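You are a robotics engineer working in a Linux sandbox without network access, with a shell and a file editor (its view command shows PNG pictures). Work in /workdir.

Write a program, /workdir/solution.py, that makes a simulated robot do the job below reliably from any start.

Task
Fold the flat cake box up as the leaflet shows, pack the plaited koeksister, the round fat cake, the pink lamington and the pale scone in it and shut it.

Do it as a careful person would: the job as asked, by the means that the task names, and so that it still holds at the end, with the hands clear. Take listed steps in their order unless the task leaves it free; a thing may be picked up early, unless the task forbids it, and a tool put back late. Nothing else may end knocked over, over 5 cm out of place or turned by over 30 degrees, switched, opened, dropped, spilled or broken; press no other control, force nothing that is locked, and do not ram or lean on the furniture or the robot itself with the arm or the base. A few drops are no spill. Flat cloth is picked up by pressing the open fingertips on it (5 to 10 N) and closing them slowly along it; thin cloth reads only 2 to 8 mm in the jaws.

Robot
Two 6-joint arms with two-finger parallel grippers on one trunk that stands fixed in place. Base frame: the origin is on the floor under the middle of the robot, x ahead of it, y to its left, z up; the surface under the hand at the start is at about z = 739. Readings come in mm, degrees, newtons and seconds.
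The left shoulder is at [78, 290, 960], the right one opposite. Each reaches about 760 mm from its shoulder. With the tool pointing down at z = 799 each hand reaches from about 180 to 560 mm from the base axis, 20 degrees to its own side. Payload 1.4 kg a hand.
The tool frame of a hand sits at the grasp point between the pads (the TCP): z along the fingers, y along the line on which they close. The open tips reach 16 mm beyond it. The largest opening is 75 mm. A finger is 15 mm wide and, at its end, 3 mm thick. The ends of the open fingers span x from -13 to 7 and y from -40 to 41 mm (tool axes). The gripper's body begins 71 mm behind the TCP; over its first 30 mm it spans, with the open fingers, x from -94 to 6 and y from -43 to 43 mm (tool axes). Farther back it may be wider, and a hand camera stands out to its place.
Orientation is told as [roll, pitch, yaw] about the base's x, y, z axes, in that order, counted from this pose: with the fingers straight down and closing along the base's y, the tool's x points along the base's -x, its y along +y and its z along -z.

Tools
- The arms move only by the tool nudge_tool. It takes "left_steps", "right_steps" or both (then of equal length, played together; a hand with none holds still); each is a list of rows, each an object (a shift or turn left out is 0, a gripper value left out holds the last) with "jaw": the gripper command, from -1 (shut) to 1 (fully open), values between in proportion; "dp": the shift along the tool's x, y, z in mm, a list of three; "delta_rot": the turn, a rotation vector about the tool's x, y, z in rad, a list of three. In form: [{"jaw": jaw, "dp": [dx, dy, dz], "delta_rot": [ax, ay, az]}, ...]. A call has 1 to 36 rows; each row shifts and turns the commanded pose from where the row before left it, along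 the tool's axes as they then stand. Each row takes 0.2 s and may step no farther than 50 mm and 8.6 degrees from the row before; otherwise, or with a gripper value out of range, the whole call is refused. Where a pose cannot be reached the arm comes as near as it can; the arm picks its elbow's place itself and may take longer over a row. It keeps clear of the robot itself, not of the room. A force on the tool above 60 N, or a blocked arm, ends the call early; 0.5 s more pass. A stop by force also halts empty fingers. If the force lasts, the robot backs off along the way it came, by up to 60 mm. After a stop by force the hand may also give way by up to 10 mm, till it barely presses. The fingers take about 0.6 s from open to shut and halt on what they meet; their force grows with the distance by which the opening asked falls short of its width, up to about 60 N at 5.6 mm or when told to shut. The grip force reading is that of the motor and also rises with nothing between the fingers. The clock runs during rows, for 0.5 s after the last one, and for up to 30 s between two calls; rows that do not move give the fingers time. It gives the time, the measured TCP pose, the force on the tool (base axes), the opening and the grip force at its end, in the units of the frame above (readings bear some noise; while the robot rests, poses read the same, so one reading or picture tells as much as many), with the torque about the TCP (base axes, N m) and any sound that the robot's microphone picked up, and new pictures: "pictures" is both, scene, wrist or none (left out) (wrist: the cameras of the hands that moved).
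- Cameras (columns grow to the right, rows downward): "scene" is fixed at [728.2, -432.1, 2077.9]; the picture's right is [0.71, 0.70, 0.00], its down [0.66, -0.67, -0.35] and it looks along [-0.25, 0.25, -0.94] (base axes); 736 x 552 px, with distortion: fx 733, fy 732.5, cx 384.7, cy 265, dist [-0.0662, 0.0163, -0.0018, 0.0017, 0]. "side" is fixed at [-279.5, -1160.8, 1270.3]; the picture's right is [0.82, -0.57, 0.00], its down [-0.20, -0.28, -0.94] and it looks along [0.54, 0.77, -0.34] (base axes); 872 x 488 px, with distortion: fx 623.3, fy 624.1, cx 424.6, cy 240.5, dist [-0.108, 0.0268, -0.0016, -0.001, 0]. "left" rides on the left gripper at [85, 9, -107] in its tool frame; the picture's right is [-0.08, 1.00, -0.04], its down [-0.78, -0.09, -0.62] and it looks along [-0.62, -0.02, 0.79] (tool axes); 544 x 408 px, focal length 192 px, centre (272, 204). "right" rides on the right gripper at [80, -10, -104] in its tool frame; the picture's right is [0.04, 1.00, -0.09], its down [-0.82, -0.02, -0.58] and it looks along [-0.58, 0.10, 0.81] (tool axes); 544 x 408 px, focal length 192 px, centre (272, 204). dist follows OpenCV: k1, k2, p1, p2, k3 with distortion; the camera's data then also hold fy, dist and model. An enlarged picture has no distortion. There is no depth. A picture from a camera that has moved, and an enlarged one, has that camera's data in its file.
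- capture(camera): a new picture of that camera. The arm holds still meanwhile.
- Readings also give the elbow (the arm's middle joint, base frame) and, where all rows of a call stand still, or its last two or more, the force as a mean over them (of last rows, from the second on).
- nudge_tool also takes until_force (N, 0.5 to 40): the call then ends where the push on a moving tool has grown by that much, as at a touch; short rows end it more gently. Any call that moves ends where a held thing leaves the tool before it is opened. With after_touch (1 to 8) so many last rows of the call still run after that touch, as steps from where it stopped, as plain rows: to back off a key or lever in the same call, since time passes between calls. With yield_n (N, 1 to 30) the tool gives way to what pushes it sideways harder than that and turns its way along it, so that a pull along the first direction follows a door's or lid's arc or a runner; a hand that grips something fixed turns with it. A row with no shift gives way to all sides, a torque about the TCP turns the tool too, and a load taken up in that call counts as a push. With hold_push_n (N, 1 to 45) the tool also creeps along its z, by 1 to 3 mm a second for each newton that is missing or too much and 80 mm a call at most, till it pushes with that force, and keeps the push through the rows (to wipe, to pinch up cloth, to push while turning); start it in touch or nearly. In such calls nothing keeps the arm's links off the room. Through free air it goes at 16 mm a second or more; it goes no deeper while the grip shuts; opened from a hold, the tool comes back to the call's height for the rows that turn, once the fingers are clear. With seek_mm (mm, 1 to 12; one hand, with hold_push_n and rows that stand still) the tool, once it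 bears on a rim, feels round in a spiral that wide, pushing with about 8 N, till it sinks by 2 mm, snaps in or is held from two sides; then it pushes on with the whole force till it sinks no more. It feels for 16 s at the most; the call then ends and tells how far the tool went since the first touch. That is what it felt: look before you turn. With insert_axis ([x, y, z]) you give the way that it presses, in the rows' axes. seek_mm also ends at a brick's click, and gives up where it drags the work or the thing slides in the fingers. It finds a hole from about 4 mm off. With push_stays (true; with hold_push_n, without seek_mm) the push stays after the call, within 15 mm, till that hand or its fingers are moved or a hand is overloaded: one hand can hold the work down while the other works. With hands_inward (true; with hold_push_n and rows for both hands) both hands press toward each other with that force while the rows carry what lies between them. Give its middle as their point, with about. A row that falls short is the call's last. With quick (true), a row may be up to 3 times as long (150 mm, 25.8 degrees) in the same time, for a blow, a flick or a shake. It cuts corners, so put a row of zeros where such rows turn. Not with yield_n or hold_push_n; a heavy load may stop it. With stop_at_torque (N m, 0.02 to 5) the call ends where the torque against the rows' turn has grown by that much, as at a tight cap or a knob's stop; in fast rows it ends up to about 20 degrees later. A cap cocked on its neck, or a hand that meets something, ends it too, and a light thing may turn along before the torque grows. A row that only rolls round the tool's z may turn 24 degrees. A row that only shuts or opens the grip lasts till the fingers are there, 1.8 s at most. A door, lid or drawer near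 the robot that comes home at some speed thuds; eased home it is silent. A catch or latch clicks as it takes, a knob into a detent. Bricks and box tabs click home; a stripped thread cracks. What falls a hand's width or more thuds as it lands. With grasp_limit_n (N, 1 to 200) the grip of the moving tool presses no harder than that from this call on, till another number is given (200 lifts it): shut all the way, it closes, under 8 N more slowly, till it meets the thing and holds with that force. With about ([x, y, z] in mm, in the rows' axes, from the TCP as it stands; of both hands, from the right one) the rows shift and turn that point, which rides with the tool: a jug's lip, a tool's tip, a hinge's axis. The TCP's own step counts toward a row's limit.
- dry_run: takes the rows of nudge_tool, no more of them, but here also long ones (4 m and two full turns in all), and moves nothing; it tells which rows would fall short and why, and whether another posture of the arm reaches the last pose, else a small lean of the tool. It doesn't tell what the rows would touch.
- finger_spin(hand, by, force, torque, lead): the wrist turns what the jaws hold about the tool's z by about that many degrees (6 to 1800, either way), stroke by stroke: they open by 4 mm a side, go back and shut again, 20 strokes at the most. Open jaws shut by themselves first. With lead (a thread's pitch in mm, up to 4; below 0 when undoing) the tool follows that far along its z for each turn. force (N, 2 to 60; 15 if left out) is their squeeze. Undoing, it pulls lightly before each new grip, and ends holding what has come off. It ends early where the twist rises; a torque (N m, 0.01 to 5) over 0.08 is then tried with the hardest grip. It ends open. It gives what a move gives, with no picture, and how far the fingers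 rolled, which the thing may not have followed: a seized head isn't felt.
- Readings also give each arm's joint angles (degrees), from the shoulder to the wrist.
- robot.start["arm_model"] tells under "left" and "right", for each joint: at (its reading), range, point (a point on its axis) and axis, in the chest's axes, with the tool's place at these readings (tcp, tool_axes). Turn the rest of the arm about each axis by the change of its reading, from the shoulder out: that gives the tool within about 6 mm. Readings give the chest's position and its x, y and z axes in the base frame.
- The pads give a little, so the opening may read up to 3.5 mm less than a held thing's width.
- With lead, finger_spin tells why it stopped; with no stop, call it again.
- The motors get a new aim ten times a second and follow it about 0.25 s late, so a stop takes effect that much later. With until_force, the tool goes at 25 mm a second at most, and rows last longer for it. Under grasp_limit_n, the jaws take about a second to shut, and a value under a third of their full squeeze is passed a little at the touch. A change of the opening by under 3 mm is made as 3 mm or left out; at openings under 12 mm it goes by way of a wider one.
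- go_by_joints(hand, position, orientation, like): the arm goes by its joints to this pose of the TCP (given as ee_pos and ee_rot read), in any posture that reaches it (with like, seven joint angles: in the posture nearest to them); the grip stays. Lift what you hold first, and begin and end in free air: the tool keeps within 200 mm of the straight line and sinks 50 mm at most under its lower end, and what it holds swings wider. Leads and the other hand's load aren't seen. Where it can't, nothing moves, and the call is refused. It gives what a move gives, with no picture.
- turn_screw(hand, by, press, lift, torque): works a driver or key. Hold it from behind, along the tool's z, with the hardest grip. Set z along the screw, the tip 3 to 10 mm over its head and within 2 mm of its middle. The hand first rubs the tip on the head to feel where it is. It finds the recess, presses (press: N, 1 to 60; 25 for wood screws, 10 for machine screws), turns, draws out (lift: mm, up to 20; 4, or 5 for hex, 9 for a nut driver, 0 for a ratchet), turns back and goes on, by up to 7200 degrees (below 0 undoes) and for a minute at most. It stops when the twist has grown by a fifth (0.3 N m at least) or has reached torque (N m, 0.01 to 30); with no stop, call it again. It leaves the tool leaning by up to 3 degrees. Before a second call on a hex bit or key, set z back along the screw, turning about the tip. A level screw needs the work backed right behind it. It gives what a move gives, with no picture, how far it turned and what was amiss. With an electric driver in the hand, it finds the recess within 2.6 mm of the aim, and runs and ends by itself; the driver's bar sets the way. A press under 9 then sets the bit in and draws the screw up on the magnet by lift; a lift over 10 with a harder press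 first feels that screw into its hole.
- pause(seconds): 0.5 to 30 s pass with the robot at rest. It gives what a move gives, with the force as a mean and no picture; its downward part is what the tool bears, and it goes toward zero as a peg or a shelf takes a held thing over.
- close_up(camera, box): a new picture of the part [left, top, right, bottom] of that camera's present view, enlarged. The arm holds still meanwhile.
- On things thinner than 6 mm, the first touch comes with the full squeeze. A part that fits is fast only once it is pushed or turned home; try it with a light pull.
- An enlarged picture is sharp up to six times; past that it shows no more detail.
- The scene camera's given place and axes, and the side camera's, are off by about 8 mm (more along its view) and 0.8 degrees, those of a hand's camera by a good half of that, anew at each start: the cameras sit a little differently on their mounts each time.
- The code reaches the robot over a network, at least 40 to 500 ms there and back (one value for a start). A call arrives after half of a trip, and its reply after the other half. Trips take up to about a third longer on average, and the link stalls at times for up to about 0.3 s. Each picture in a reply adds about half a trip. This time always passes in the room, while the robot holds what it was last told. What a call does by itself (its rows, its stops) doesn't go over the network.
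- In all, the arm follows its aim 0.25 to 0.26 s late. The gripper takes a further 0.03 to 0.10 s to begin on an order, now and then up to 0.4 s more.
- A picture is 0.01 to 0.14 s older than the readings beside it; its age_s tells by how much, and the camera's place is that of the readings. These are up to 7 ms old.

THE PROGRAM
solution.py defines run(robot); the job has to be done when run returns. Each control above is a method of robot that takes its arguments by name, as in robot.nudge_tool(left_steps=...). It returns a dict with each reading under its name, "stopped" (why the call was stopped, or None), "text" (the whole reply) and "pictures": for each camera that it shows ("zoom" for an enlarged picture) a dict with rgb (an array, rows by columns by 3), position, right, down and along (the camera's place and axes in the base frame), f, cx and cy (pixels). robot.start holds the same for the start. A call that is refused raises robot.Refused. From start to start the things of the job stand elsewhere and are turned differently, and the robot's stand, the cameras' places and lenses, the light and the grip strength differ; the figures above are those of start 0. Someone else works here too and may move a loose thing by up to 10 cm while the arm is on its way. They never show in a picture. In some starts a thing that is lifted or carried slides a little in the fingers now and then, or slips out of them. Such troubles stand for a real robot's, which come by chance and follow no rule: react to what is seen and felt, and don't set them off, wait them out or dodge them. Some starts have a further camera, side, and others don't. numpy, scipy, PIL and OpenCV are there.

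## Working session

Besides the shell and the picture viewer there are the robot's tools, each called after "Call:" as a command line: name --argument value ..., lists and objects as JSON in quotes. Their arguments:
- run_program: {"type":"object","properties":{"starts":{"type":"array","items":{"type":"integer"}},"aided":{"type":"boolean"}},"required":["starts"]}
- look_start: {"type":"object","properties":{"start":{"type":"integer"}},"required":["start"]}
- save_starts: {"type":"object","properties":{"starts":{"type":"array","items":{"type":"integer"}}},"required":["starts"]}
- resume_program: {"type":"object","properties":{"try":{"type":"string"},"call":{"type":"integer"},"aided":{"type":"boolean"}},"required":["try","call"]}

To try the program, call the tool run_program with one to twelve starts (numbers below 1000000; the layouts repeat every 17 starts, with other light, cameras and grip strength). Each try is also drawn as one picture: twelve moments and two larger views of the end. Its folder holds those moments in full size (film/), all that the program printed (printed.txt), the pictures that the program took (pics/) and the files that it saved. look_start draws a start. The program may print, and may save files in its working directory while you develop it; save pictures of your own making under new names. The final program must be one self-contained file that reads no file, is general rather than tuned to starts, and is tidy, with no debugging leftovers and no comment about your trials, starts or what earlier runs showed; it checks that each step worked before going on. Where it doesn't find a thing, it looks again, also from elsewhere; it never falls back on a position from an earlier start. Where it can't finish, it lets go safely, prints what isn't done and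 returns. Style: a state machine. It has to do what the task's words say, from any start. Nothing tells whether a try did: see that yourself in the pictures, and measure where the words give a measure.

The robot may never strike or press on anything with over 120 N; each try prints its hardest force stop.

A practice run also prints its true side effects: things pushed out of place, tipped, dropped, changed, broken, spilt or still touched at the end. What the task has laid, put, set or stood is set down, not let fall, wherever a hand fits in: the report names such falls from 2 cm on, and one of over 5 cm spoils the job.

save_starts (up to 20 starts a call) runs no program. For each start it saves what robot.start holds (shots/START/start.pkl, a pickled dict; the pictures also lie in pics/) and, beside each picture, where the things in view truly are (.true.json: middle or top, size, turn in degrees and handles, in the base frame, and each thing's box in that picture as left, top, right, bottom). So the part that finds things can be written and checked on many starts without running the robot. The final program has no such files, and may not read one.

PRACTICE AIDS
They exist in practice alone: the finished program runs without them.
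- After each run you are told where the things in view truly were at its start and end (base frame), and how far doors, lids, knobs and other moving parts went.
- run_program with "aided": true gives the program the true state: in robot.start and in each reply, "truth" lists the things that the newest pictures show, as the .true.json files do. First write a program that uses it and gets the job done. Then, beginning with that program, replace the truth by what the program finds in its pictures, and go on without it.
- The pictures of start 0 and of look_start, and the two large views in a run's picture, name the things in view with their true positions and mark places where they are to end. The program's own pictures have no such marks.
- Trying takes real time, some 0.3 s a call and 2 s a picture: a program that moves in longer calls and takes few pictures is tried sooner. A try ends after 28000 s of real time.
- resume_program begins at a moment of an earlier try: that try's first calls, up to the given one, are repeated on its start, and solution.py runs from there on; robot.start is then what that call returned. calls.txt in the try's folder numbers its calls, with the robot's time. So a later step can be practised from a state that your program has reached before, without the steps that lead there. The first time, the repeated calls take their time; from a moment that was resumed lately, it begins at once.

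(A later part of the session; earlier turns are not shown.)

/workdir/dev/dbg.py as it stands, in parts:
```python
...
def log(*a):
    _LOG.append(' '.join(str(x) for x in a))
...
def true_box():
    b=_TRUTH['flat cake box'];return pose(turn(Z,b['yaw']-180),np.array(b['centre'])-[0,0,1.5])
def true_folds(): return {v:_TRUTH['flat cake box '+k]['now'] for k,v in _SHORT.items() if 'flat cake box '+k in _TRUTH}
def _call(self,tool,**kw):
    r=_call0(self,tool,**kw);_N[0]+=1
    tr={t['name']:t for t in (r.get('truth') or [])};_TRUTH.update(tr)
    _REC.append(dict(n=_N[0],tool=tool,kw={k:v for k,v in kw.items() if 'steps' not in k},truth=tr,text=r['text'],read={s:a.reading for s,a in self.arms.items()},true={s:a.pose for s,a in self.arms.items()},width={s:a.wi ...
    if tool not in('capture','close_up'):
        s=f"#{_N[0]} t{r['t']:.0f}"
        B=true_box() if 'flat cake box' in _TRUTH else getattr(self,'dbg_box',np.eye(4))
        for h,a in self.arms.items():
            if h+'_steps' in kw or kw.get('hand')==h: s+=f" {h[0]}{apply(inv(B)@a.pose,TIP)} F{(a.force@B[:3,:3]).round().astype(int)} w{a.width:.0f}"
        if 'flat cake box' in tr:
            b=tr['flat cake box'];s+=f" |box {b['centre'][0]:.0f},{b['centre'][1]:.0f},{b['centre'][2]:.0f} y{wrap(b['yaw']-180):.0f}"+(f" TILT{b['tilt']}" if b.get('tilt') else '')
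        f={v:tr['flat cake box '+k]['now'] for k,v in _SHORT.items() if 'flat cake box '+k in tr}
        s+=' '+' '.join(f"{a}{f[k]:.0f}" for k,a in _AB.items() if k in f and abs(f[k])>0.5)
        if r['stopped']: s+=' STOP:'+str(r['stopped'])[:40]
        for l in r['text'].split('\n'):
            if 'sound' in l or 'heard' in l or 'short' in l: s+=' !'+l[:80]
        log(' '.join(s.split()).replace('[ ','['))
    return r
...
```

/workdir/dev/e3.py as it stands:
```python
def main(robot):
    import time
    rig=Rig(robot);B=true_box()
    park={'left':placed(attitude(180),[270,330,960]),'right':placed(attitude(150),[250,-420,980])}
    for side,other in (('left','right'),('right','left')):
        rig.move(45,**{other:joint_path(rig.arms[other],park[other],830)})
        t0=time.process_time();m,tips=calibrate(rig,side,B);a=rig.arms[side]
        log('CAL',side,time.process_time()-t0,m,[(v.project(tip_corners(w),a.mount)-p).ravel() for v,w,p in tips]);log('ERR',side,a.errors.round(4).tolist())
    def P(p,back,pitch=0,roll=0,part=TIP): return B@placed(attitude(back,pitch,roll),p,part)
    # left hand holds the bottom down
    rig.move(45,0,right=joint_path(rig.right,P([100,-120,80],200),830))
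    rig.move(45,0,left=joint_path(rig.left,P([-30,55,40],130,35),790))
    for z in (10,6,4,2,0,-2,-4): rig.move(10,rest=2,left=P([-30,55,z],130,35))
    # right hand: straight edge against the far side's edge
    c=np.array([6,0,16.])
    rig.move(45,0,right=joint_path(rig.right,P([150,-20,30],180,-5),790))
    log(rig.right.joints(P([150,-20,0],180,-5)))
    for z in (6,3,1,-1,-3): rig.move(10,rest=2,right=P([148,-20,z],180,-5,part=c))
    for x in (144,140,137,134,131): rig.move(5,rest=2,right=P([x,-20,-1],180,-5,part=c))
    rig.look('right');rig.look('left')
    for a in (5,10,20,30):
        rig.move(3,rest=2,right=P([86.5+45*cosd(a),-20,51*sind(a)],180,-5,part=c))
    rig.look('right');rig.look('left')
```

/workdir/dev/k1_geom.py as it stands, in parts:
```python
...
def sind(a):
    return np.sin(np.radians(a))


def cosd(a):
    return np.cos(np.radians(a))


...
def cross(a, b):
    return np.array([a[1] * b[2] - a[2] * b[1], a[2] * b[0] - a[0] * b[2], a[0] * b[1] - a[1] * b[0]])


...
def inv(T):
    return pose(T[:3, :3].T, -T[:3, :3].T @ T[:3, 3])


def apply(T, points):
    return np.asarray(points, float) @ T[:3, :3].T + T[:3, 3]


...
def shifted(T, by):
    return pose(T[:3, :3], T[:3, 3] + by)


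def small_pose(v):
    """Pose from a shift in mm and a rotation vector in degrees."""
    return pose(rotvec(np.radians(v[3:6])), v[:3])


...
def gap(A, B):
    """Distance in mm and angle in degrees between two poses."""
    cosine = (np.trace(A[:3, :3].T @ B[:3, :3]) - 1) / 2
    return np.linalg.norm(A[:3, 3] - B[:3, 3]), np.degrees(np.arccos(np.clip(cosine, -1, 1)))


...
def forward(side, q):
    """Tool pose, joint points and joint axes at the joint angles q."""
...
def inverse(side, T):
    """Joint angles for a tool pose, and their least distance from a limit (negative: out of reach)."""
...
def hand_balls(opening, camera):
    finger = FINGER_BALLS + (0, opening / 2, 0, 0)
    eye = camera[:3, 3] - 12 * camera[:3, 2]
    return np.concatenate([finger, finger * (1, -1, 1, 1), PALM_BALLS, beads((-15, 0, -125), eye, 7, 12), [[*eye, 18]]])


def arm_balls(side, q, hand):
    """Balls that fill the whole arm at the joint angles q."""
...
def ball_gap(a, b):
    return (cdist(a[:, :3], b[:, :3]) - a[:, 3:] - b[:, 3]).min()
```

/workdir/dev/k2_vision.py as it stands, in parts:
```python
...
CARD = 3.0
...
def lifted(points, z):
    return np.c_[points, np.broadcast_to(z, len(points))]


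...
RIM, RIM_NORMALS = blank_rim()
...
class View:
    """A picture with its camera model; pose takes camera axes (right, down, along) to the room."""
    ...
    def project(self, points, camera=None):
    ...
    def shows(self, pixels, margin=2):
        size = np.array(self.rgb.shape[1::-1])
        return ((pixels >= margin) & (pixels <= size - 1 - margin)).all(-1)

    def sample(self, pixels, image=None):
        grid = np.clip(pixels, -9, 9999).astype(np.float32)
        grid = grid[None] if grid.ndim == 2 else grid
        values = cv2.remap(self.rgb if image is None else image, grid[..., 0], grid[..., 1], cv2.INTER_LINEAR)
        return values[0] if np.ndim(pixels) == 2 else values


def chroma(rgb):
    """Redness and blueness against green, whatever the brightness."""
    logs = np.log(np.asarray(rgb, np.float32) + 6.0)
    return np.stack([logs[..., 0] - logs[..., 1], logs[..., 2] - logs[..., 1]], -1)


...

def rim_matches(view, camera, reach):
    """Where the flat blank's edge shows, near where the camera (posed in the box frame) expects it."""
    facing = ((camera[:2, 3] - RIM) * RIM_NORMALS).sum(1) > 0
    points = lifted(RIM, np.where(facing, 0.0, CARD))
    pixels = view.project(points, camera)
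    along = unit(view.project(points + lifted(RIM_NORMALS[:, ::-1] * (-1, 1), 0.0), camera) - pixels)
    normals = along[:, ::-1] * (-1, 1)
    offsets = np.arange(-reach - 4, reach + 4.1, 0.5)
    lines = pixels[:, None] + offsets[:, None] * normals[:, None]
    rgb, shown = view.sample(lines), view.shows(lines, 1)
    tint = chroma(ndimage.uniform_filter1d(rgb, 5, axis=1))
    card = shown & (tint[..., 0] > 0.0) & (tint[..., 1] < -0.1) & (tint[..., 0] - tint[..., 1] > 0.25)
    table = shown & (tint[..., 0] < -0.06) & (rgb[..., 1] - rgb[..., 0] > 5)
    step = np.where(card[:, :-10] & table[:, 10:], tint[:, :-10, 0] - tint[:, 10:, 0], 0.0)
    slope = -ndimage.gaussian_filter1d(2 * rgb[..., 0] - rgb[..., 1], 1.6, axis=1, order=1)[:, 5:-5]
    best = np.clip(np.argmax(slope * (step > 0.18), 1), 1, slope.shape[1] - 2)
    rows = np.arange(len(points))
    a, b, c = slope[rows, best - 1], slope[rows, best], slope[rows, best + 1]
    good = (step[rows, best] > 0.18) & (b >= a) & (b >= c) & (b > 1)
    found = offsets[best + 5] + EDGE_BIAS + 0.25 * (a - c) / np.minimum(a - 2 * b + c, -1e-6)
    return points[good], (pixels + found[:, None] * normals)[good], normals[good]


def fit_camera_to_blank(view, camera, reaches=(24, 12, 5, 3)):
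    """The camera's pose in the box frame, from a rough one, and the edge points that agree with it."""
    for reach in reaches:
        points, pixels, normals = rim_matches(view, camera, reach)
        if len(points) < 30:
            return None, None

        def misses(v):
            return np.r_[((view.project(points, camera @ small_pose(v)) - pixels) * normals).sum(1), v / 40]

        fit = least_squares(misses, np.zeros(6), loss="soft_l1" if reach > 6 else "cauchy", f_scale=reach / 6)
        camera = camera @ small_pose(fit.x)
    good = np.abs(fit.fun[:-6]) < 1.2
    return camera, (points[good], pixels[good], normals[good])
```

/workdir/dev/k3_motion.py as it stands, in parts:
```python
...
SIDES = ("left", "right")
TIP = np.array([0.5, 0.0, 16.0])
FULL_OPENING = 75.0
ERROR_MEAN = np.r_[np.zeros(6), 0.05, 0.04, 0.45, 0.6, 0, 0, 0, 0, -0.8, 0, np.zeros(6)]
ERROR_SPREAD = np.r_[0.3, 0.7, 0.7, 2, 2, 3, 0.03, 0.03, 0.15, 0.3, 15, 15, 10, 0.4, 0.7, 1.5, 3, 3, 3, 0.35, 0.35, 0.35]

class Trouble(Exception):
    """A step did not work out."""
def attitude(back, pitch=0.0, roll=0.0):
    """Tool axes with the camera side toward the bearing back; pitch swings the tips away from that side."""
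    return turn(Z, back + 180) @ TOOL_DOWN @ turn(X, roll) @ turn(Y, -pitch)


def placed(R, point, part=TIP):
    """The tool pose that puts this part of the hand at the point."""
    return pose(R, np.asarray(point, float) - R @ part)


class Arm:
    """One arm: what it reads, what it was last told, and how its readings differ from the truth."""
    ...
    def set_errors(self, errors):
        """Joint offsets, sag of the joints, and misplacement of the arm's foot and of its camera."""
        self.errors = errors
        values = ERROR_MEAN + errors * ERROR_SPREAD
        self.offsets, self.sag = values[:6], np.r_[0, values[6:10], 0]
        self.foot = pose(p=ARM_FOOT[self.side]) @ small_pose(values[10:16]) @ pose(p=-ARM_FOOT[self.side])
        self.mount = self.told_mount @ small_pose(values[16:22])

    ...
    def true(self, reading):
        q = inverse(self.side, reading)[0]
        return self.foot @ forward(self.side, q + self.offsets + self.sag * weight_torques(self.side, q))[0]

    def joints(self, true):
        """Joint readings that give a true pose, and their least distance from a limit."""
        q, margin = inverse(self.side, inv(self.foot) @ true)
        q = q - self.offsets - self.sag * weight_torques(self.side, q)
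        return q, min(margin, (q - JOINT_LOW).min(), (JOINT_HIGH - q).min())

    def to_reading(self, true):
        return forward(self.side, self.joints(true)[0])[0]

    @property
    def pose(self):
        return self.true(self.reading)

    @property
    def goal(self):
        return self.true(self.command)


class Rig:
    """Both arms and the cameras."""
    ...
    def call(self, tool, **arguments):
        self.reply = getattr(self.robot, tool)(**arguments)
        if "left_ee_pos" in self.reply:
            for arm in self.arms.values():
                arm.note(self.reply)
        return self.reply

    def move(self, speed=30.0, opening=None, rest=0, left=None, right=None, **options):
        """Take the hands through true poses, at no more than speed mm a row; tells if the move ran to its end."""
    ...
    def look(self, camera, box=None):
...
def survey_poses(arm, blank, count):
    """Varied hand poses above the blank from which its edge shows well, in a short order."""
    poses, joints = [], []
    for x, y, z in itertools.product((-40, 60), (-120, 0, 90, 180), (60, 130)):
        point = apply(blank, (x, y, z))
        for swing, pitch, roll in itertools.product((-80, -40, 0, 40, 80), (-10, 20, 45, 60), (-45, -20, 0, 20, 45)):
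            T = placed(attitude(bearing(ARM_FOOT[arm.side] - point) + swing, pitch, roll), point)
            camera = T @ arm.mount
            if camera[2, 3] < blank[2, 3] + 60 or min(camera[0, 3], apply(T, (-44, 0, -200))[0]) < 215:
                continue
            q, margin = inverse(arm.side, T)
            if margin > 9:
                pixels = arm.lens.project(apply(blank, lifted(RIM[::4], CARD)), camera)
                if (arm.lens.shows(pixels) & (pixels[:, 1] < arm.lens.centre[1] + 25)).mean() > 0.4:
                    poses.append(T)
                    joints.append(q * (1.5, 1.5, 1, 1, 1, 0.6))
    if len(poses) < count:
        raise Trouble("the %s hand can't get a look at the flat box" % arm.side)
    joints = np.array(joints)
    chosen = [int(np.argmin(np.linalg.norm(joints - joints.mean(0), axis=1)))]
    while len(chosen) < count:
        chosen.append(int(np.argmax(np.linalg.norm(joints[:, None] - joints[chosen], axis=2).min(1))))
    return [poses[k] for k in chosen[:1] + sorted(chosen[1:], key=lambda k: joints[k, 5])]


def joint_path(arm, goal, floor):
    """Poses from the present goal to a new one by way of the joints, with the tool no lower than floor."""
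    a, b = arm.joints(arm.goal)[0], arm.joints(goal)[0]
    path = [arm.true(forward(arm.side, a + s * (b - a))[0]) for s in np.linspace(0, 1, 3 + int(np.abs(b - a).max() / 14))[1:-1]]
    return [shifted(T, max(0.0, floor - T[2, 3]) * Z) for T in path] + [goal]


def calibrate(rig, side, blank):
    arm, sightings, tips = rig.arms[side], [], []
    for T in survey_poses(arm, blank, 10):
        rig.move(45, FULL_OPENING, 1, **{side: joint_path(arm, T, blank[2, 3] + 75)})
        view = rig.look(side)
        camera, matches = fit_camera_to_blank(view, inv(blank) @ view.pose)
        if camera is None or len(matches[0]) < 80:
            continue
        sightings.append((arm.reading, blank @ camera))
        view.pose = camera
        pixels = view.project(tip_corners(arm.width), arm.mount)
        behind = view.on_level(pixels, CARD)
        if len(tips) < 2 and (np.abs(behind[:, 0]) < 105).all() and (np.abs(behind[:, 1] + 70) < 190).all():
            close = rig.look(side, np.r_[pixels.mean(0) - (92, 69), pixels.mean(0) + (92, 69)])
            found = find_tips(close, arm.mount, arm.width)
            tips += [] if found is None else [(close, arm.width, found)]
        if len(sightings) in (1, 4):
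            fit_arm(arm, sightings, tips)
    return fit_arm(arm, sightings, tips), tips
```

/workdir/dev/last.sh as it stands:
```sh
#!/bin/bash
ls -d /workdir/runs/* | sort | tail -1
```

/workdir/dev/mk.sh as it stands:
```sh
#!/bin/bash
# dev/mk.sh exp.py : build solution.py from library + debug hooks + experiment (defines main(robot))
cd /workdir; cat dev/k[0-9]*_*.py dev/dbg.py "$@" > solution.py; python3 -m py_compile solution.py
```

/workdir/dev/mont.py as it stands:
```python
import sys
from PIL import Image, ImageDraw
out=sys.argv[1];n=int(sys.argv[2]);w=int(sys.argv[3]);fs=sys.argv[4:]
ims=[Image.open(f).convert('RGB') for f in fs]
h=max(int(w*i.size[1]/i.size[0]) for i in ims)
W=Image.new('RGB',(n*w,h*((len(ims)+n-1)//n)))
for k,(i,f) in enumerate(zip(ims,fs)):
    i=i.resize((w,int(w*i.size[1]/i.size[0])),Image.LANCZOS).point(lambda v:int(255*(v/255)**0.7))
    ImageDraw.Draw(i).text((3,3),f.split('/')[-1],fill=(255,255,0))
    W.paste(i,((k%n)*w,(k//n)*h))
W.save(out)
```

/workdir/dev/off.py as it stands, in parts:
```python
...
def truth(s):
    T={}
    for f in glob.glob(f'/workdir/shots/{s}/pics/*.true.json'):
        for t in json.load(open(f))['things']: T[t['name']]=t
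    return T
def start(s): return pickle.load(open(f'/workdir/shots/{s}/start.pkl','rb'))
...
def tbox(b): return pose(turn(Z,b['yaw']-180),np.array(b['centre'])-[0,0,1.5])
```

```bash
cd /workdir
python3 - <<'E'
s=open('/workdir/dev/k2_vision.py').read()
s=s.replace('''def rim_matches(view, camera, reach):''','''def card_tint(view, pixels):
    """The card's chroma in this picture, from pixels most of which should lie on it."""
    tint = chroma(view.sample(pixels))[view.shows(pixels)]
    tint = tint[(tint[:, 0] > -0.03) & (tint[:, 0] - tint[:, 1] > 0.12)]
    if len(tint) < 10:
        return np.array([0.17, -0.22])
    warmth = tint[:, 0] - tint[:, 1]
    return np.median(tint[warmth > 0.7 * np.percentile(warmth, 80)], 0)


def card_and_table(tint, card):
    """Which of these chromas are card, and which the green table."""
    warm = tint[..., 0] - tint[..., 1] > max(0.55 * (card[0] - card[1]), card[0] - card[1] - 0.2)
    return warm & (tint[..., 0] > card[0] - 0.14), tint[..., 0] < min(card[0] - 0.26, -0.05)


def align_roughly(view, camera, pivot):
    """Turn the camera (posed in the box frame) about the pivot till the blank's outline fits best."""
    tint = chroma(cv2.GaussianBlur(view.rgb, (0, 0), 1.0))
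    card, table = card_and_table(tint, card_tint(view, view.project(lifted(RIM - 35 * RIM_NORMALS, CARD), camera)))
    signed = cv2.GaussianBlur(card.astype(np.float32) - table, (0, 0), 2.0)
    inner, outer = (lifted(RIM[::3] + out * RIM_NORMALS[::3], CARD) for out in (-5, 5))
    trials = [pose(p=pivot) @ small_pose(np.r_[0, 0, 0, angles]) @ pose(p=-pivot) @ camera
              for angles in itertools.product(np.arange(-8, 8.1, 2), repeat=3)]
    return max(trials, key=lambda trial: (view.sample(view.project(inner, trial), signed)
                                          - view.sample(view.project(outer, trial), signed)).sum())


def rim_matches(view, camera, reach):''')
a=s.index('    card = shown & (tint[..., 0] > 0.0) & (tint[..., 1] < -0.1) & (tint');b=s.index('    step = np.where(card[:, :-10]')
s=s[:a]+'''    reference = card_tint(view, view.project(lifted(RIM - 25 * RIM_NORMALS, CARD), camera))
    card, table = (shown & kind for kind in card_and_table(tint, reference))
'''+s[b:]
s=s.replace('reaches=(24, 12, 5, 3)','reaches=(14, 8, 4, 3)')
open('/workdir/dev/k2_vision.py','w').write(s)
s=open('/workdir/dev/k3_motion.py').read()
s=s.replace('''    @property
    def pose(self):''','''    def balls(self, true, opening=None):
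        hand = hand_balls(self.opening if opening is None else opening, self.mount)
        balls = arm_balls(self.side, inverse(self.side, inv(self.foot) @ true)[0], hand)
        return np.c_[apply(self.foot, balls[:, :3]), balls[:, 3]]

    def platform_gap(self, balls):
        """How far the arm, beyond its upper link, keeps from the plate that the arms stand on."""
        over = apply(inv(self.foot), balls[:-8, :3])[:, ::2] - PLATFORM_CORNER
        return (np.linalg.norm(np.maximum(over, 0), axis=1) + np.minimum(over.max(1), 0) - balls[:-8, 3]).min()

    @property
    def pose(self):''')
s=s.replace('FULL_OPENING = 75.0\n','FULL_OPENING = 75.0\nPLATFORM_CORNER = np.array([168.0, 873.0])\n')
s=s.replace('''            if camera[2, 3] < blank[2, 3] + 60 or min(camera[0, 3], apply(T, (-44, 0, -200))[0]) < 215:
                continue
            q, margin = inverse(arm.side, T)
            if margin > 9:
''','''            q, margin = inverse(arm.side, T)
            if margin > 9 and camera[2, 3] > blank[2, 3] + 70 and arm.platform_gap(arm.balls(T)) > 35:
''')
s=s.replace('''        camera, matches = fit_camera_to_blank(view, inv(blank) @ view.pose)
''','''        rough = align_roughly(view, inv(blank) @ view.pose, (inv(blank) @ arm.pose)[:3, 3])
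        camera, matches = fit_camera_to_blank(view, rough)
''')
open('/workdir/dev/k3_motion.py','w').write(s)
s=open('/workdir/dev/e3.py').read()
s=s.replace("[270,330,960]","[300,330,960]").replace("[250,-420,980]","[300,-470,960]")
open('/workdir/dev/e3.py','w').write(s)
E
dev/mk.sh dev/e3.py; cat > dev/t.py <<'E'
exec(open('dev/off.py').read())
for s in range(17):
    d=start(s);B=tbox(truth(s)['flat cake box']);o=[]
    for h in SIDES:
        a=Arm(h,d);v=a.lens;t0=time.time()
        C,m=fit_camera_to_blank(v,align_roughly(v,inv(B)@v.pose,(inv(B)@a.reading)[:3,3]))
        o.append(None if C is None else (len(m[0]),np.round(gap(B@C@inv(a.mount),a.reading),1).tolist()))
    print(s,o,round(time.time()-t0,1))
E
python3 dev/t.py
```

```text
0 [(223, [10.1, 5.2]), (276, [10.1, 3.6])] 0.1
1 [(191, [18.9, 5.3]), (339, [4.6, 3.2])] 0.1
2 [(143, [7.3, 2.3]), (300, [14.2, 4.1])] 0.1
3 [(173, [3.8, 1.1]), (265, [6.2, 5.2])] 0.1
4 [(286, [6.7, 4.3]), (326, [6.3, 3.2])] 0.1
5 [(115, [14.9, 0.7]), (205, [7.2, 2.4])] 0.1
6 [(178, [6.6, 6.3]), (235, [6.8, 3.3])] 0.1
7 [(216, [7.0, 2.3]), (283, [6.4, 3.7])] 0.1
8 [(129, [3.1, 1.6]), (326, [17.8, 3.0])] 0.1
9 [(83, [309.2, 31.7]), (220, [9.3, 1.5])] 0.1
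10 [(247, [4.0, 1.1]), (331, [11.3, 2.4])] 0.1
11 [(175, [12.6, 2.3]), (250, [18.8, 4.8])] 0.1
12 [(268, [10.3, 2.1]), (265, [5.9, 3.4])] 0.1
13 [(312, [5.2, 4.1]), (313, [4.2, 0.8])] 0.1
14 [(140, [5.5, 2.3]), (284, [13.0, 2.1])] 0.1
15 [(174, [12.9, 1.9]), (267, [2.2, 2.8])] 0.1
16 [(209, [6.5, 3.2]), (301, [2.9, 5.8])] 0.1
```

Call:
run_program --starts '[4]' --aided true

```text
start 4: the program ran to its end; ended at 137 s after 72 calls; force stops 0; side effects: cake box is still touched; picture: runs/007_start4/film.png
truly, at the start (base frame, mm): flat cake box middle [428.0, -132.0, 735.0], turned -179.0 degrees; plaited koeksister middle [394.0, 350.0, 748.0], turned -134.0 degrees; flat cake box inside top [428.0, -134.0, 737.0], turned -179.0 degrees; round fat cake middle [446.0, 316.0, 752.0], turned 173.0 degrees; pink lamington middle [529.0, 281.0, 751.0], turned 37.0 degrees; pale scone middle [607.0, 281.0, 752.0], turned 91.0 degrees; flat cake box right front ear middle [314.0, -28.0, 735.0], turned to -0.0 degrees (shut 90.0, open 0.0); flat cake box right side middle [316.0, -135.0, 735.0], turned to 0.0 degrees (shut 90.0, open 0.0); flat cake box front wall middle [425.0, -25.0, 735.0], turned to -0.0 degrees (shut 90.0, open 0.0); flat cake box wall top middle [425.0, 4.0, 735.0], turned to -0.0 degrees (shut 90.0, open 0.0); flat cake box inner wall middle [424.0, 32.0, 735.0], turned to -0.0 degrees (shut 90.0, open 0.0); flat cake box right back ear middle [319.0, -242.0, 735.0], turned to 0.0 degrees (shut 90.0, open 0.0); flat cake box back wall middle [431.0, -239.0, 735.0], turned to -0.0 degrees (shut 90.0, open 0.0); flat cake box left front ear middle [537.0, -22.0, 735.0], turned to -0.0 degrees (shut 90.0, open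 0.0); flat cake box left side middle [540.0, -129.0, 735.0], turned to 0.0 degrees (shut 90.0, open 0.0); enamel cake tray middle [509.0, 306.0, 740.0], turned -106.0 degrees
truly, at the end (base frame, mm): flat cake box middle [429.0, -133.0, 735.0], turned -179.0 degrees; plaited koeksister middle [394.0, 350.0, 748.0], turned -134.0 degrees; flat cake box inside top [429.0, -135.0, 737.0], turned -179.0 degrees; round fat cake middle [446.0, 316.0, 752.0], turned 173.0 degrees; pink lamington middle [529.0, 281.0, 751.0], turned 37.0 degrees; pale scone middle [607.0, 281.0, 752.0], turned 91.0 degrees; flat cake box left side middle [541.0, -130.0, 735.0], turned to -0.0 degrees (shut 90.0, open 0.0); flat cake box front wall middle [426.0, -26.0, 735.0], turned to 0.0 degrees (shut 90.0, open 0.0); flat cake box left back ear middle [544.0, -237.0, 735.0], turned to 0.0 degrees (shut 90.0, open 0.0); flat cake box wall top middle [426.0, 3.0, 735.0], turned to -0.0 degrees (shut 90.0, open 0.0); flat cake box right front ear middle [314.0, -28.0, 735.0], turned to 0.0 degrees (shut 90.0, open 0.0); flat cake box right side middle [317.0, -136.0, 735.0], turned to 0.0 degrees (shut 90.0, open 0.0); flat cake box back wall middle [432.0, -240.0, 735.0], turned to -0.0 degrees (shut 90.0, open 0.0); flat cake box inner wall middle [425.0, 31.0, 735.0], turned to -0.0 degrees (shut 90.0, open 0.0); flat cake box left front ear middle [538.0, -23.0, 735.0], turned to 0.0 degrees (shut 90.0, open 0.0); flat cake box left lid wing middle [536.0, -343.0, 735.0], turned to 0.0 degrees (shut 90.0, open 0.0)
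truly, parts that move: flat cake box right front ear turns from 90 (shut) to 0 (open) degrees: -0 at the start, -0 to -0 on the way, 0 at the end; flat cake box right side turns from 90 (shut) to 0 (open) degrees: 0 at the start, 0 to 0 on the way, 0 at the end; flat cake box front wall turns from 90 (shut) to 0 (open) degrees: -0 at the start, -0 to -0 on the way, 0 at the end; flat cake box wall top turns from 90 (shut) to 0 (open) degrees: -0 at the start, -0 to -0 on the way, -0 at the end; flat cake box inner wall turns from 90 (shut) to 0 (open) degrees: -0 at the start, -0 to -0 on the way, -0 at the end; flat cake box right back ear turns from 90 (shut) to 0 (open) degrees: 0 at the start, 0 to 0 on the way, 0 at the end; flat cake box back wall turns from 90 (shut) to 0 (open) degrees: -0 at the start, -0 to -0 on the way, -0 at the end; flat cake box left front ear turns from 90 (shut) to 0 (open) degrees: -0 at the start, -0 to -0 on the way, 0 at the end
```

```bash
cd /workdir; d=$(dev/last.sh); grep -v '^#' $d/log.txt; tail -26 $d/log.txt
```

```text
CAL left 1.9568574029999999 [0.7 2.8 1.  1.3 0.5 3.  3.3 1.2 1. ] [array([ 0.1,  0. , -1.5,  0. ])]
ERR left [-0.0004, 0.0348, 0.3041, -1.2733, 0.8955, 1.1917, 0.1279, -0.0123, -0.1614, -0.0587, -0.3336, 0.1451, -0.076, 0.2448, -0.1339, 0.0053, -1.3276, 1.373, -0.7446, 1.6158, 0.3404, -0.4543]
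CAL right 1.9149994930000003 [0.4 0.8 0.6 0.9 0.4 1.6 0.3 0.3 1.  0.7] [array([-0.8,  1.1,  0.8, -0.5])]
ERR right [-0.0248, -0.575, 0.6659, -0.386, 0.2843, 1.0133, -0.3387, 0.3587, 0.3837, 0.4984, -0.1175, 0.1507, -0.0766, -0.1927, 0.5087, -0.1278, -0.3714, -0.0834, 1.0538, -0.0093, 0.3278, -0.7176]
(array([14.7, 87.8, 13.1, 84.4, -1.9, 10.3]), np.float64(-76.05754241706357))
ERR right [-0.0248, -0.575, 0.6659, -0.386, 0.2843, 1.0133, -0.3387, 0.3587, 0.3837, 0.4984, -0.1175, 0.1507, -0.0766, -0.1927, 0.5087, -0.1278, -0.3714, -0.0834, 1.0538, -0.0093, 0.3278, -0.7176]
#45 t100 r[99.6 -119.3 81.4] F[-13 -1 -1] w0 |box 428,-132,735 y1
#46 t103 l[-30.8 56.6 41.4] F[-3 4 2] w0 |box 428,-132,735 y1
#47 t105 l[-28.6 53.7 13. ] F[1 -1 0] w0 |box 428,-132,735 y1
#48 t106 l[-29.1 53.1 9.2] F[0 -1 0] w0 |box 428,-132,735 y1
#49 t108 l[-29.4 53.8 6.3] F[0 0 0] w0 |box 428,-132,735 y1
#50 t109 l[-29.3 54. 5.1] F[-2 2 3] w0 |box 428,-132,735 y1
#51 t110 l[-28.8 53.5 5.2] F[-1 1 2] w0 |box 428,-132,735 y1
#52 t112 l[-28.7 52.7 5.2] F[-3 3 3] w0 |box 428,-132,735 y1
#53 t113 l[-28.8 52.4 5. ] F[-2 1 3] w0 |box 429,-133,735 y1
#54 t114 r[80.2 -37.1 25.5] F[7 0 -1] w0 |box 429,-133,735 y1
(array([14.7, 87.8, 13.1, 84.4, -1.9, 10.3]), np.float64(-76.05754241706357))
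#55 t116 r[81.1 -37.8 3.3] F[-3 0 1] w0 |box 429,-133,735 y1
#56 t118 r[81.3 -37.4 3.1] F[-1 -2 2] w0 |box 429,-133,735 y1
#57 t119 r[81.8 -37.7 3.2] F[1 0 2] w0 |box 429,-133,735 y1
#58 t120 r[81.7 -37.6 3.1] F[-2 0 2] w0 |box 429,-133,735 y1
#59 t122 r[81.7 -37.4 3. ] F[-2 -1 2] w0 |box 429,-133,735 y1
#60 t123 r[81.7 -37.2 3.1] F[0 0 2] w0 |box 429,-133,735 y1
#61 t124 r[81.7 -37.2 3.1] F[1 -1 2] w0 |box 429,-133,735 y1
#62 t126 r[81.7 -37. 2.8] F[2 -1 2] w0 |box 429,-133,735 y1
#63 t127 r[81.7 -37. 2.8] F[1 0 2] w0 |box 429,-133,735 y1
#64 t128 r[81.5 -36.8 2.8] F[0 -1 3] w0 |box 429,-133,735 y1
#67 t131 r[81.2 -36.8 3.2] F[4 0 2] w0 |box 429,-133,735 y1
#68 t132 r[80.5 -37.2 4.3] F[1 -1 0] w0 |box 429,-133,735 y1
#69 t134 r[79.2 -37.6 8.7] F[0 0 -1] w0 |box 429,-133,735 y1
#70 t136 r[76.1 -35.6 16.5] F[2 0 0] w0 |box 429,-133,735 y1
```

```bash
cd /workdir; python3 - <<'E'
s=open('/workdir/dev/k3_motion.py').read()
s=s.replace('''        return forward(self.side, self.joints(true)[0])[0]
''','''        q, margin = self.joints(true)
        if margin < -2:
            raise Trouble("the %s arm can't reach %s" % (self.side, true[:3, 3].round()))
        return forward(self.side, q)[0]

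    def pushing(self, true, force, part=TIP):
        """The pose to ask for so that the soft arm, held up at the true pose, pushes with this force."""
        q = inverse(self.side, inv(self.foot) @ true)[0]
        _, points, axes = forward(self.side, q)
        torques = np.cross(axes, apply(inv(self.foot) @ true, part) - points) @ np.asarray(force, float) / 1000
        return self.foot @ forward(self.side, q + np.degrees(torques / JOINT_STIFFNESS))[0]
''').replace('FULL_OPENING = 75.0\n','FULL_OPENING = 75.0\nJOINT_STIFFNESS = np.array([100.0, 100.0, 100.0, 40.0, 20.0, 20.0])\n')
open('/workdir/dev/k3_motion.py','w').write(s)
E
cat > dev/x4.py <<'E'
CAL={4:{'left':[-0.0004, 0.0348, 0.3041, -1.2733, 0.8955, 1.1917, 0.1279, -0.0123, -0.1614, -0.0587, -0.3336, 0.1451, -0.076, 0.2448, -0.1339, 0.0053, -1.3276, 1.373, -0.7446, 1.6158, 0.3404, -0.4543],
'right':[-0.0248, -0.575, 0.6659, -0.386, 0.2843, 1.0133, -0.3387, 0.3587, 0.3837, 0.4984, -0.1175, 0.1507, -0.0766, -0.1927, 0.5087, -0.1278, -0.3714, -0.0834, 1.0538, -0.0093, 0.3278, -0.7176]}}
def setup(robot,s=4):
    global rig
    rig=Rig(robot)
    for h in SIDES: rig.arms[h].set_errors(np.array(CAL[s][h]))
    return rig
def snap(cam='side',at=(0,0,30),size=420):
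    if cam not in _CAMS: _CAMS[cam]=View(rig.robot.start['pictures'][cam]) if cam in rig.robot.start['pictures'] else rig.look(cam)
    v=_CAMS[cam];p=apply(true_box(),at);c=v.project(p);h=size/2*v.focal[0]/np.linalg.norm(p-v.pose[:3,3]);S=np.array(v.rgb.shape[1::-1]);d=h*S/S[0]
    c=np.clip(c,d,S-d);return rig.look(cam,np.r_[c-d,c+d])
_CAMS={}
E
cat > dev/e5.py <<'E'
def main(robot):
    setup(robot);B=true_box()
    def P(p,back,pitch=0,roll=0,part=TIP): return B@placed(attitude(back,pitch,roll),p,part)
    L,R=rig.left,rig.right
    rig.move(45,0,right=joint_path(R,P([100,-60,80],270),830))
    rig.move(45,0,left=joint_path(L,P([-20,55,40],130,35),790))
    H=P([-20,55,3],130,35)
    rig.move(10,rest=1,left=H)
    for f in (3,6,10): rig.move(10,rest=3,left=L.pushing(H,[0,0,-f]))
    def Q(x,z): return P([x,-10,z],270,0,8)
    log(R.joints(Q(150,0)),Q(0,0)[:3,2])
    rig.move(30,right=Q(148,20))
    for z in (3,0,-3): rig.move(10,rest=2,right=Q(146,z))
    for x in (142,139,136,133): rig.move(5,rest=2,right=Q(x,-2))
    rig.look('right',[180,130,360,265])
    for a in (5,10,20,30,40): rig.move(3,rest=2,right=Q(88.5+47*cosd(a),49*sind(a)))
    rig.look('right',[180,130,360,265])
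    rig.move(10,rest=2,right=Q(150,20))
    rig.move(10,rest=10,right=Q(150,4))
    for x,z in ((120,20),(100,35),(90,35),(75,35),(60,32),(50,20),(50,8)):
        rig.move(6,rest=3,right=[Q(135,6),Q(120,20)]+[Q(90,35)]*(x<90)+[Q(60,32)]*(x<60)+[Q(x,z)])
        rig.move(15,rest=1,right=[Q(max(x,70),38),Q(120,30),Q(148,10)])
    rig.call('pause',seconds=20)
    snap()
E
dev/mk.sh dev/x4.py dev/e5.py
```

```text
(no output)
```

Call:
run_program --starts '[4]' --aided true

```text
start 4: the program ran to its end; ended at 112 s after 39 calls; force stops 0; side effects: cake box is still touched; picture: runs/008_start4/film.png
truly, at the start (base frame, mm): flat cake box middle [428.0, -132.0, 735.0], turned -179.0 degrees; plaited koeksister middle [394.0, 350.0, 748.0], turned -134.0 degrees; flat cake box inside top [428.0, -134.0, 737.0], turned -179.0 degrees; round fat cake middle [446.0, 316.0, 752.0], turned 173.0 degrees; pink lamington middle [529.0, 281.0, 751.0], turned 37.0 degrees; pale scone middle [607.0, 281.0, 752.0], turned 91.0 degrees; flat cake box right front ear middle [314.0, -28.0, 735.0], turned to -0.0 degrees (shut 90.0, open 0.0); flat cake box right side middle [316.0, -135.0, 735.0], turned to 0.0 degrees (shut 90.0, open 0.0); flat cake box front wall middle [425.0, -25.0, 735.0], turned to -0.0 degrees (shut 90.0, open 0.0); flat cake box wall top middle [425.0, 4.0, 735.0], turned to -0.0 degrees (shut 90.0, open 0.0); flat cake box inner wall middle [424.0, 32.0, 735.0], turned to -0.0 degrees (shut 90.0, open 0.0); flat cake box right back ear middle [319.0, -242.0, 735.0], turned to 0.0 degrees (shut 90.0, open 0.0); flat cake box back wall middle [431.0, -239.0, 735.0], turned to -0.0 degrees (shut 90.0, open 0.0);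 flat cake box left front ear middle [537.0, -22.0, 735.0], turned to -0.0 degrees (shut 90.0, open 0.0); flat cake box left side middle [540.0, -129.0, 735.0], turned to 0.0 degrees (shut 90.0, open 0.0); enamel cake tray middle [509.0, 306.0, 740.0], turned -106.0 degrees
truly, at the end (base frame, mm): flat cake box middle [428.0, -134.0, 735.0], turned -179.0 degrees; plaited koeksister middle [394.0, 350.0, 748.0], turned -134.0 degrees; flat cake box inside top [428.0, -136.0, 737.0], turned -179.0 degrees; round fat cake middle [446.0, 316.0, 752.0], turned 173.0 degrees; pink lamington middle [529.0, 281.0, 751.0], turned 37.0 degrees; pale scone middle [607.0, 281.0, 752.0], turned 91.0 degrees; flat cake box left side middle [540.0, -132.0, 736.0], turned to 1.1 degrees (shut 90.0, open 0.0); flat cake box front wall middle [426.0, -27.0, 735.0], turned to 0.0 degrees (shut 90.0, open 0.0); flat cake box wall top middle [425.0, 2.0, 735.0], turned to -0.0 degrees (shut 90.0, open 0.0); flat cake box right front ear middle [314.0, -30.0, 735.0], turned to 0.0 degrees (shut 90.0, open 0.0); flat cake box right side middle [316.0, -137.0, 735.0], turned to 0.0 degrees (shut 90.0, open 0.0); flat cake box inner wall middle [424.0, 30.0, 735.0], turned to -0.0 degrees (shut 90.0, open 0.0); flat cake box left back ear middle [543.0, -239.0, 736.0], turned to 0.0 degrees (shut 90.0, open 0.0); flat cake box left front ear middle [538.0, -24.0, 736.0], turned to 0.0 degrees (shut 90.0, open 0.0); flat cake box back wall middle [431.0, -242.0, 735.0], turned to -0.0 degrees (shut 90.0, open 0.0); flat cake box right back ear middle [319.0, -244.0, 735.0], turned to 0.0 degrees (shut 90.0, open 0.0)
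truly, parts that move: flat cake box right front ear turns from 90 (shut) to 0 (open) degrees: -0 at the start, -0 to -0 on the way, 0 at the end; flat cake box right side turns from 90 (shut) to 0 (open) degrees: 0 at the start, 0 to 0 on the way, 0 at the end; flat cake box front wall turns from 90 (shut) to 0 (open) degrees: -0 at the start, -0 to -0 on the way, 0 at the end; flat cake box wall top turns from 90 (shut) to 0 (open) degrees: -0 at the start, -0 to -0 on the way, -0 at the end; flat cake box inner wall turns from 90 (shut) to 0 (open) degrees: -0 at the start, -0 to -0 on the way, -0 at the end; flat cake box right back ear turns from 90 (shut) to 0 (open) degrees: 0 at the start, 0 to 0 on the way, 0 at the end; flat cake box back wall turns from 90 (shut) to 0 (open) degrees: -0 at the start, -0 to -0 on the way, -0 at the end; flat cake box left front ear turns from 90 (shut) to 0 (open) degrees: -0 at the start, -0 to -0 on the way, 0 at the end
```

```bash
cd /workdir; d=$(dev/last.sh); cat $d/log.txt
```

```text
#1 t5 r[98. -59.1 82.6] F[-9 -2 0] w0 |box 428,-132,735 y1
#2 t8 l[-19.9 57.8 42.1] F[4 -5 -1] w0 |box 428,-132,735 y1
#3 t10 l[-18.8 55.1 6.4] F[1 1 2] w0 |box 428,-132,735 y1
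#4 t12 l[-18.8 56.1 4.7] F[0 0 5] w0 |box 428,-132,735 y1
#5 t14 l[-19.6 55.9 4.2] F[-3 3 7] w0 |box 428,-132,735 y1
#6 t15 l[-19.1 56.4 3.8] F[-1 1 9] w0 |box 428,-132,735 y1
(array([ 22.5,  75.3,  37.2,  60.3,   2.1, -71.9]), np.float64(17.199339661500083)) [ 0.1  0.  -1. ]
#7 t17 r[149. -10. 23.3] F[14 5 -3] w0 |box 428,-132,735 y1
#8 t18 r[146.2 -10.9 5.1] F[-2 -1 1] w0 |box 428,-132,735 y1
#9 t20 r[146.7 -10.3 2.8] F[-12 -5 1] w0 |box 428,-132,735 y1
#10 t21 r[147. -10.5 1. ] F[-2 -1 1] w0 |box 428,-132,735 y1
#11 t22 r[146.8 -10.5 0.5] F[7 2 0] w0 |box 428,-132,735 y1
#12 t24 r[146.6 -10.5 0.4] F[5 2 0] w0 |box 428,-132,735 y1
#13 t25 r[144.3 -10.4 0.2] F[4 0 0] w0 |box 428,-132,735 y1
#14 t26 r[141.7 -10.6 0.3] F[4 1 0] w0 |box 428,-132,735 y1
#16 t29 r[138.2 -11.7 4.7] F[-2 -1 0] w0 |box 428,-132,735 y1 fS1
#17 t30 r[135. -11.4 4.8] F[0 0 0] w0 |box 428,-132,735 y1 fS1
#18 t32 r[133.7 -11.9 12.7] F[4 1 -1] w0 |box 428,-132,735 y1 fS1
#19 t34 r[128.6 -12.5 20.8] F[5 1 -1] w0 |box 428,-132,735 y1 fS1
#20 t35 r[125.5 -12.2 27.6] F[4 1 0] w0 |box 428,-132,735 y1 fS1
#22 t38 r[150.4 -9.2 22.2] F[-4 -1 -1] w0 |box 428,-132,735 y1 fS1
#23 t41 r[151.6 -8.8 8.5] F[-2 0 1] w0 |box 428,-132,735 y1 fS1
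#24 t44 r[119. -11.8 16.4] F[4 0 0] w0 |box 428,-132,735 y1 fS1
#25 t46 r[149.2 -9.6 12.8] F[-4 -2 0] w0 |box 428,-132,735 y1 fS1
#26 t50 r[100.1 -10.9 32.2] F[3 1 0] w0 |box 428,-133,735 y1
#27 t52 r[149.6 -8.7 12.9] F[-5 -1 1] w0 |box 428,-133,735 y1
#28 t56 r[90.2 -10.6 31.8] F[4 1 -1] w0 |box 428,-133,735 y1
#29 t58 r[149.2 -6.8 13.1] F[14 6 -2] w0 |box 428,-133,735 y1
#30 t63 r[82.2 -9.2 34.3] F[5 1 0] w0 |box 428,-133,735 y1
#31 t65 r[149.6 -6.8 12.5] F[-4 -1 -1] w0 |box 428,-133,735 y1
#32 t70 r[84. -8.8 35.3] F[8 0 -1] w0 |box 428,-133,735 y1
#33 t73 r[150.1 -7.5 12.1] F[-5 -2 1] w0 |box 428,-133,735 y1
#34 t79 r[86.5 -6.8 35.3] F[8 0 2] w0 |box 428,-133,735 y1 fS1
#35 t81 r[149.8 -7. 11.6] F[-4 -1 0] w0 |box 428,-133,735 y1 fS1
#36 t88 r[72.6 -8.8 14.7] F[6 1 0] w0 |box 428,-133,735 y1 fS1
#37 t90 r[150.7 -4.4 11.2] F[-6 -2 0] w0 |box 428,-134,735 y1 fS1
#38 t111 |box 428,-134,735 y1 fS1
```

```bash
cd /workdir; d=$(dev/last.sh); sed -i 's/true={s:a.pose for s,a in self.arms.items()},/&cmd={s:a.command for s,a in self.arms.items()},rows={k:v for k,v in kw.items() if "steps" in k},force={s:a.force for s,a in self.arms.items()},/' dev/dbg.py; python3 dev/mont.py pics/m.png 3 500 $d/pics/*zoom.png
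```

```text
(no output)
```

View /workdir/pics/m.png

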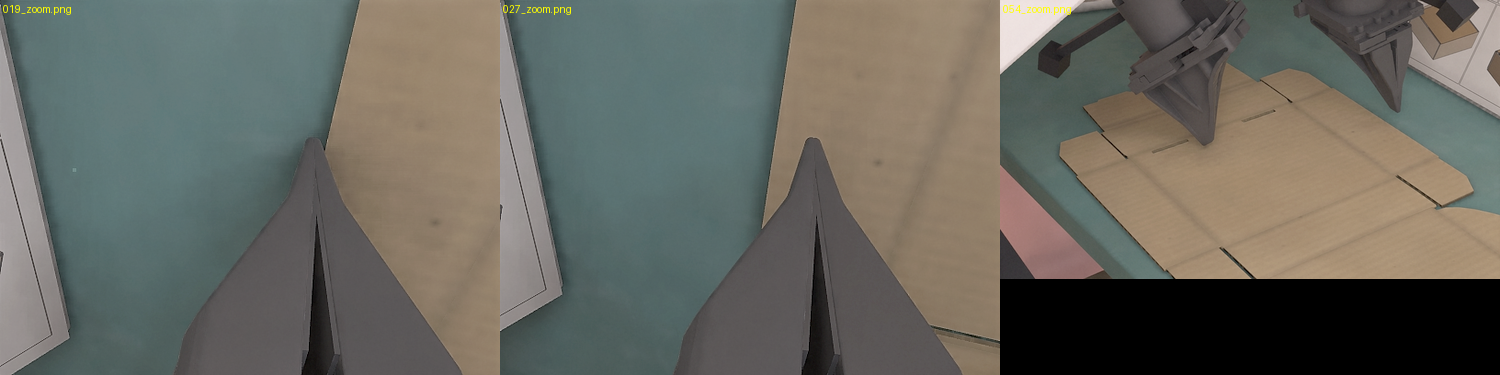

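```bash
cd /workdir; cat > dev/e5.py <<'E'
def main(robot):
    setup(robot);B=true_box();rng=np.random.default_rng(0)
    def P(p,back,pitch=0,roll=0,part=TIP): return B@placed(attitude(back,pitch,roll),p,part)
    L,R=rig.left,rig.right
    rig.move(45,0,right=joint_path(R,P([50,-160,80],200),830))
    rig.move(45,0,left=joint_path(L,P([0,120,80],130,35),790))
    a,b=L.goal,R.goal;d=np.zeros(6)
    for k in range(70):
        s=(2,6,20)[k%3];d=np.clip(d+rng.normal(0,1,6)*s*np.array([1,1,1,.3,.3,.3]),-np.array([30]*3+[8]*3),[30]*3+[8]*3)
        rig.move((8,30)[k%2],rest=(0,3)[k//2%2],left=a@small_pose(d),right=b@small_pose(d))
    log('=====')
    H=P([55,55,3],100,35)
    rig.move(20,rest=1,left=[shifted(H,30*Z),H])
    rig.move(10,rest=3,left=L.pushing(H,[0,0,-12]))
    for roll in (8,20,32):
        log('roll',roll)
        def Q(x,z): return P([-x,-40,z],260,0,roll)
        log(R.joints(Q(150,0)),R.platform_gap(R.balls(Q(150,0))),ball_gap(R.balls(Q(100,20)),L.balls(H)))
        rig.move(30,right=joint_path(R,Q(146,20),770))
        rig.move(10,rest=2,right=[Q(143,0),R.pushing(Q(143,0),[0,0,-2])])
        rig.move(4,rest=2,right=R.pushing(Q(139.5,0),[6,0,-1.5]))
        rig.look('right',[180,130,360,265])
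        for a in (0,5,10,20,30,45): rig.move(3,rest=1,right=R.pushing(Q(86.5+53*cosd(a),53*sind(a)),5*np.array([cosd(a),0,-sind(a)])))
        rig.look('right',[180,130,360,265])
        up=true_folds()['near side']>20
        rig.move(10,rest=2,right=[Q(146,45)])
        if up: break
    rig.call('pause',seconds=10)
    if up:
      roll=8
      for x,z in ((110,30),(100,35),(90,35),(75,35),(60,32),(50,20),(50,8)):
        rig.move(20,right=Q(148,10))
        rig.move(8,rest=3,right=[Q(135,6),Q(120,20)]+[Q(90,35)]*(x<90)+[Q(60,32)]*(x<60)+[Q(x,z)])
        rig.move(15,rest=1,right=[Q(max(x,70),38),Q(120,30),Q(148,10)])
      rig.call('pause',seconds=20)
    snap()
E
dev/mk.sh dev/x4.py dev/e5.py
```

```text
(no output)
```

Call:
run_program --starts '[4]' --aided true

```text
start 4: the program ran to its end; ended at 174 s after 112 calls; force stops 0; side effects: cake box is still touched; picture: runs/009_start4/film.png
truly, at the start (base frame, mm): flat cake box middle [428.0, -132.0, 735.0], turned -179.0 degrees; plaited koeksister middle [394.0, 350.0, 748.0], turned -134.0 degrees; flat cake box inside top [428.0, -134.0, 737.0], turned -179.0 degrees; round fat cake middle [446.0, 316.0, 752.0], turned 173.0 degrees; pink lamington middle [529.0, 281.0, 751.0], turned 37.0 degrees; pale scone middle [607.0, 281.0, 752.0], turned 91.0 degrees; flat cake box right front ear middle [314.0, -28.0, 735.0], turned to -0.0 degrees (shut 90.0, open 0.0); flat cake box right side middle [316.0, -135.0, 735.0], turned to 0.0 degrees (shut 90.0, open 0.0); flat cake box front wall middle [425.0, -25.0, 735.0], turned to -0.0 degrees (shut 90.0, open 0.0); flat cake box wall top middle [425.0, 4.0, 735.0], turned to -0.0 degrees (shut 90.0, open 0.0); flat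 cake box inner wall middle [424.0, 32.0, 735.0], turned to -0.0 degrees (shut 90.0, open 0.0); flat cake box right back ear middle [319.0, -242.0, 735.0], turned to 0.0 degrees (shut 90.0, open 0.0); flat cake box back wall middle [431.0, -239.0, 735.0], turned to -0.0 degrees (shut 90.0, open 0.0); flat cake box left front ear middle [537.0, -22.0, 735.0], turned to -0.0 degrees (shut 90.0, open 0.0); flat cake box left side middle [540.0, -129.0, 735.0], turned to 0.0 degrees (shut 90.0, open 0.0); enamel cake tray middle [509.0, 306.0, 740.0], turned -106.0 degrees
truly, at the end (base frame, mm): flat cake box middle [430.0, -133.0, 735.0], turned -178.0 degrees; plaited koeksister middle [394.0, 350.0, 748.0], turned -134.0 degrees; flat cake box inside top [430.0, -135.0, 737.0], turned -178.0 degrees; round fat cake middle [446.0, 316.0, 752.0], turned 173.0 degrees; pink lamington middle [529.0, 281.0, 751.0], turned 37.0 degrees; pale scone middle [607.0, 281.0, 752.0], turned 91.0 degrees; flat cake box front wall middle [426.0, -26.0, 735.0], turned to 0.0 degrees (shut 90.0, open 0.0); flat cake box left front ear middle [538.0, -22.0, 735.0], turned to 0.0 degrees (shut 90.0, open 0.0); flat cake box right side middle [318.0, -137.0, 735.0], turned to -0.0 degrees (shut 90.0, open 0.0); flat cake box left side middle [542.0, -129.0, 735.0], turned to 0.0 degrees (shut 90.0, open 0.0); flat cake box wall top middle [425.0, 3.0, 735.0], turned to -0.0 degrees (shut 90.0, open 0.0); flat cake box right back ear middle [322.0, -244.0, 735.0], turned to 0.0 degrees (shut 90.0, open 0.0); flat cake box inner wall middle [424.0, 31.0, 735.0], turned to -0.0 degrees (shut 90.0, open 0.0); flat cake box right front ear middle [314.0, -30.0, 735.0], turned to 0.0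 degrees (shut 90.0, open 0.0); flat cake box back wall middle [434.0, -241.0, 735.0], turned to -0.0 degrees (shut 90.0, open 0.0); flat cake box left back ear middle [545.0, -236.0, 735.0], turned to 0.0 degrees (shut 90.0, open 0.0)
truly, parts that move: flat cake box right front ear turns from 90 (shut) to 0 (open) degrees: -0 at the start, -0 to -0 on the way, 0 at the end; flat cake box right side turns from 90 (shut) to 0 (open) degrees: 0 at the start, 0 to 0 on the way, -0 at the end; flat cake box front wall turns from 90 (shut) to 0 (open) degrees: -0 at the start, -0 to -0 on the way, 0 at the end; flat cake box wall top turns from 90 (shut) to 0 (open) degrees: -0 at the start, -0 to -0 on the way, -0 at the end; flat cake box inner wall turns from 90 (shut) to 0 (open) degrees: -0 at the start, -0 to -0 on the way, -0 at the end; flat cake box right back ear turns from 90 (shut) to 0 (open) degrees: 0 at the start, 0 to 0 on the way, 0 at the end; flat cake box back wall turns from 90 (shut) to 0 (open) degrees: -0 at the start, -0 to -0 on the way, -0 at the end; flat cake box left front ear turns from 90 (shut) to 0 (open) degrees: -0 at the start, -0 to -0 on the way, 0 at the end
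```

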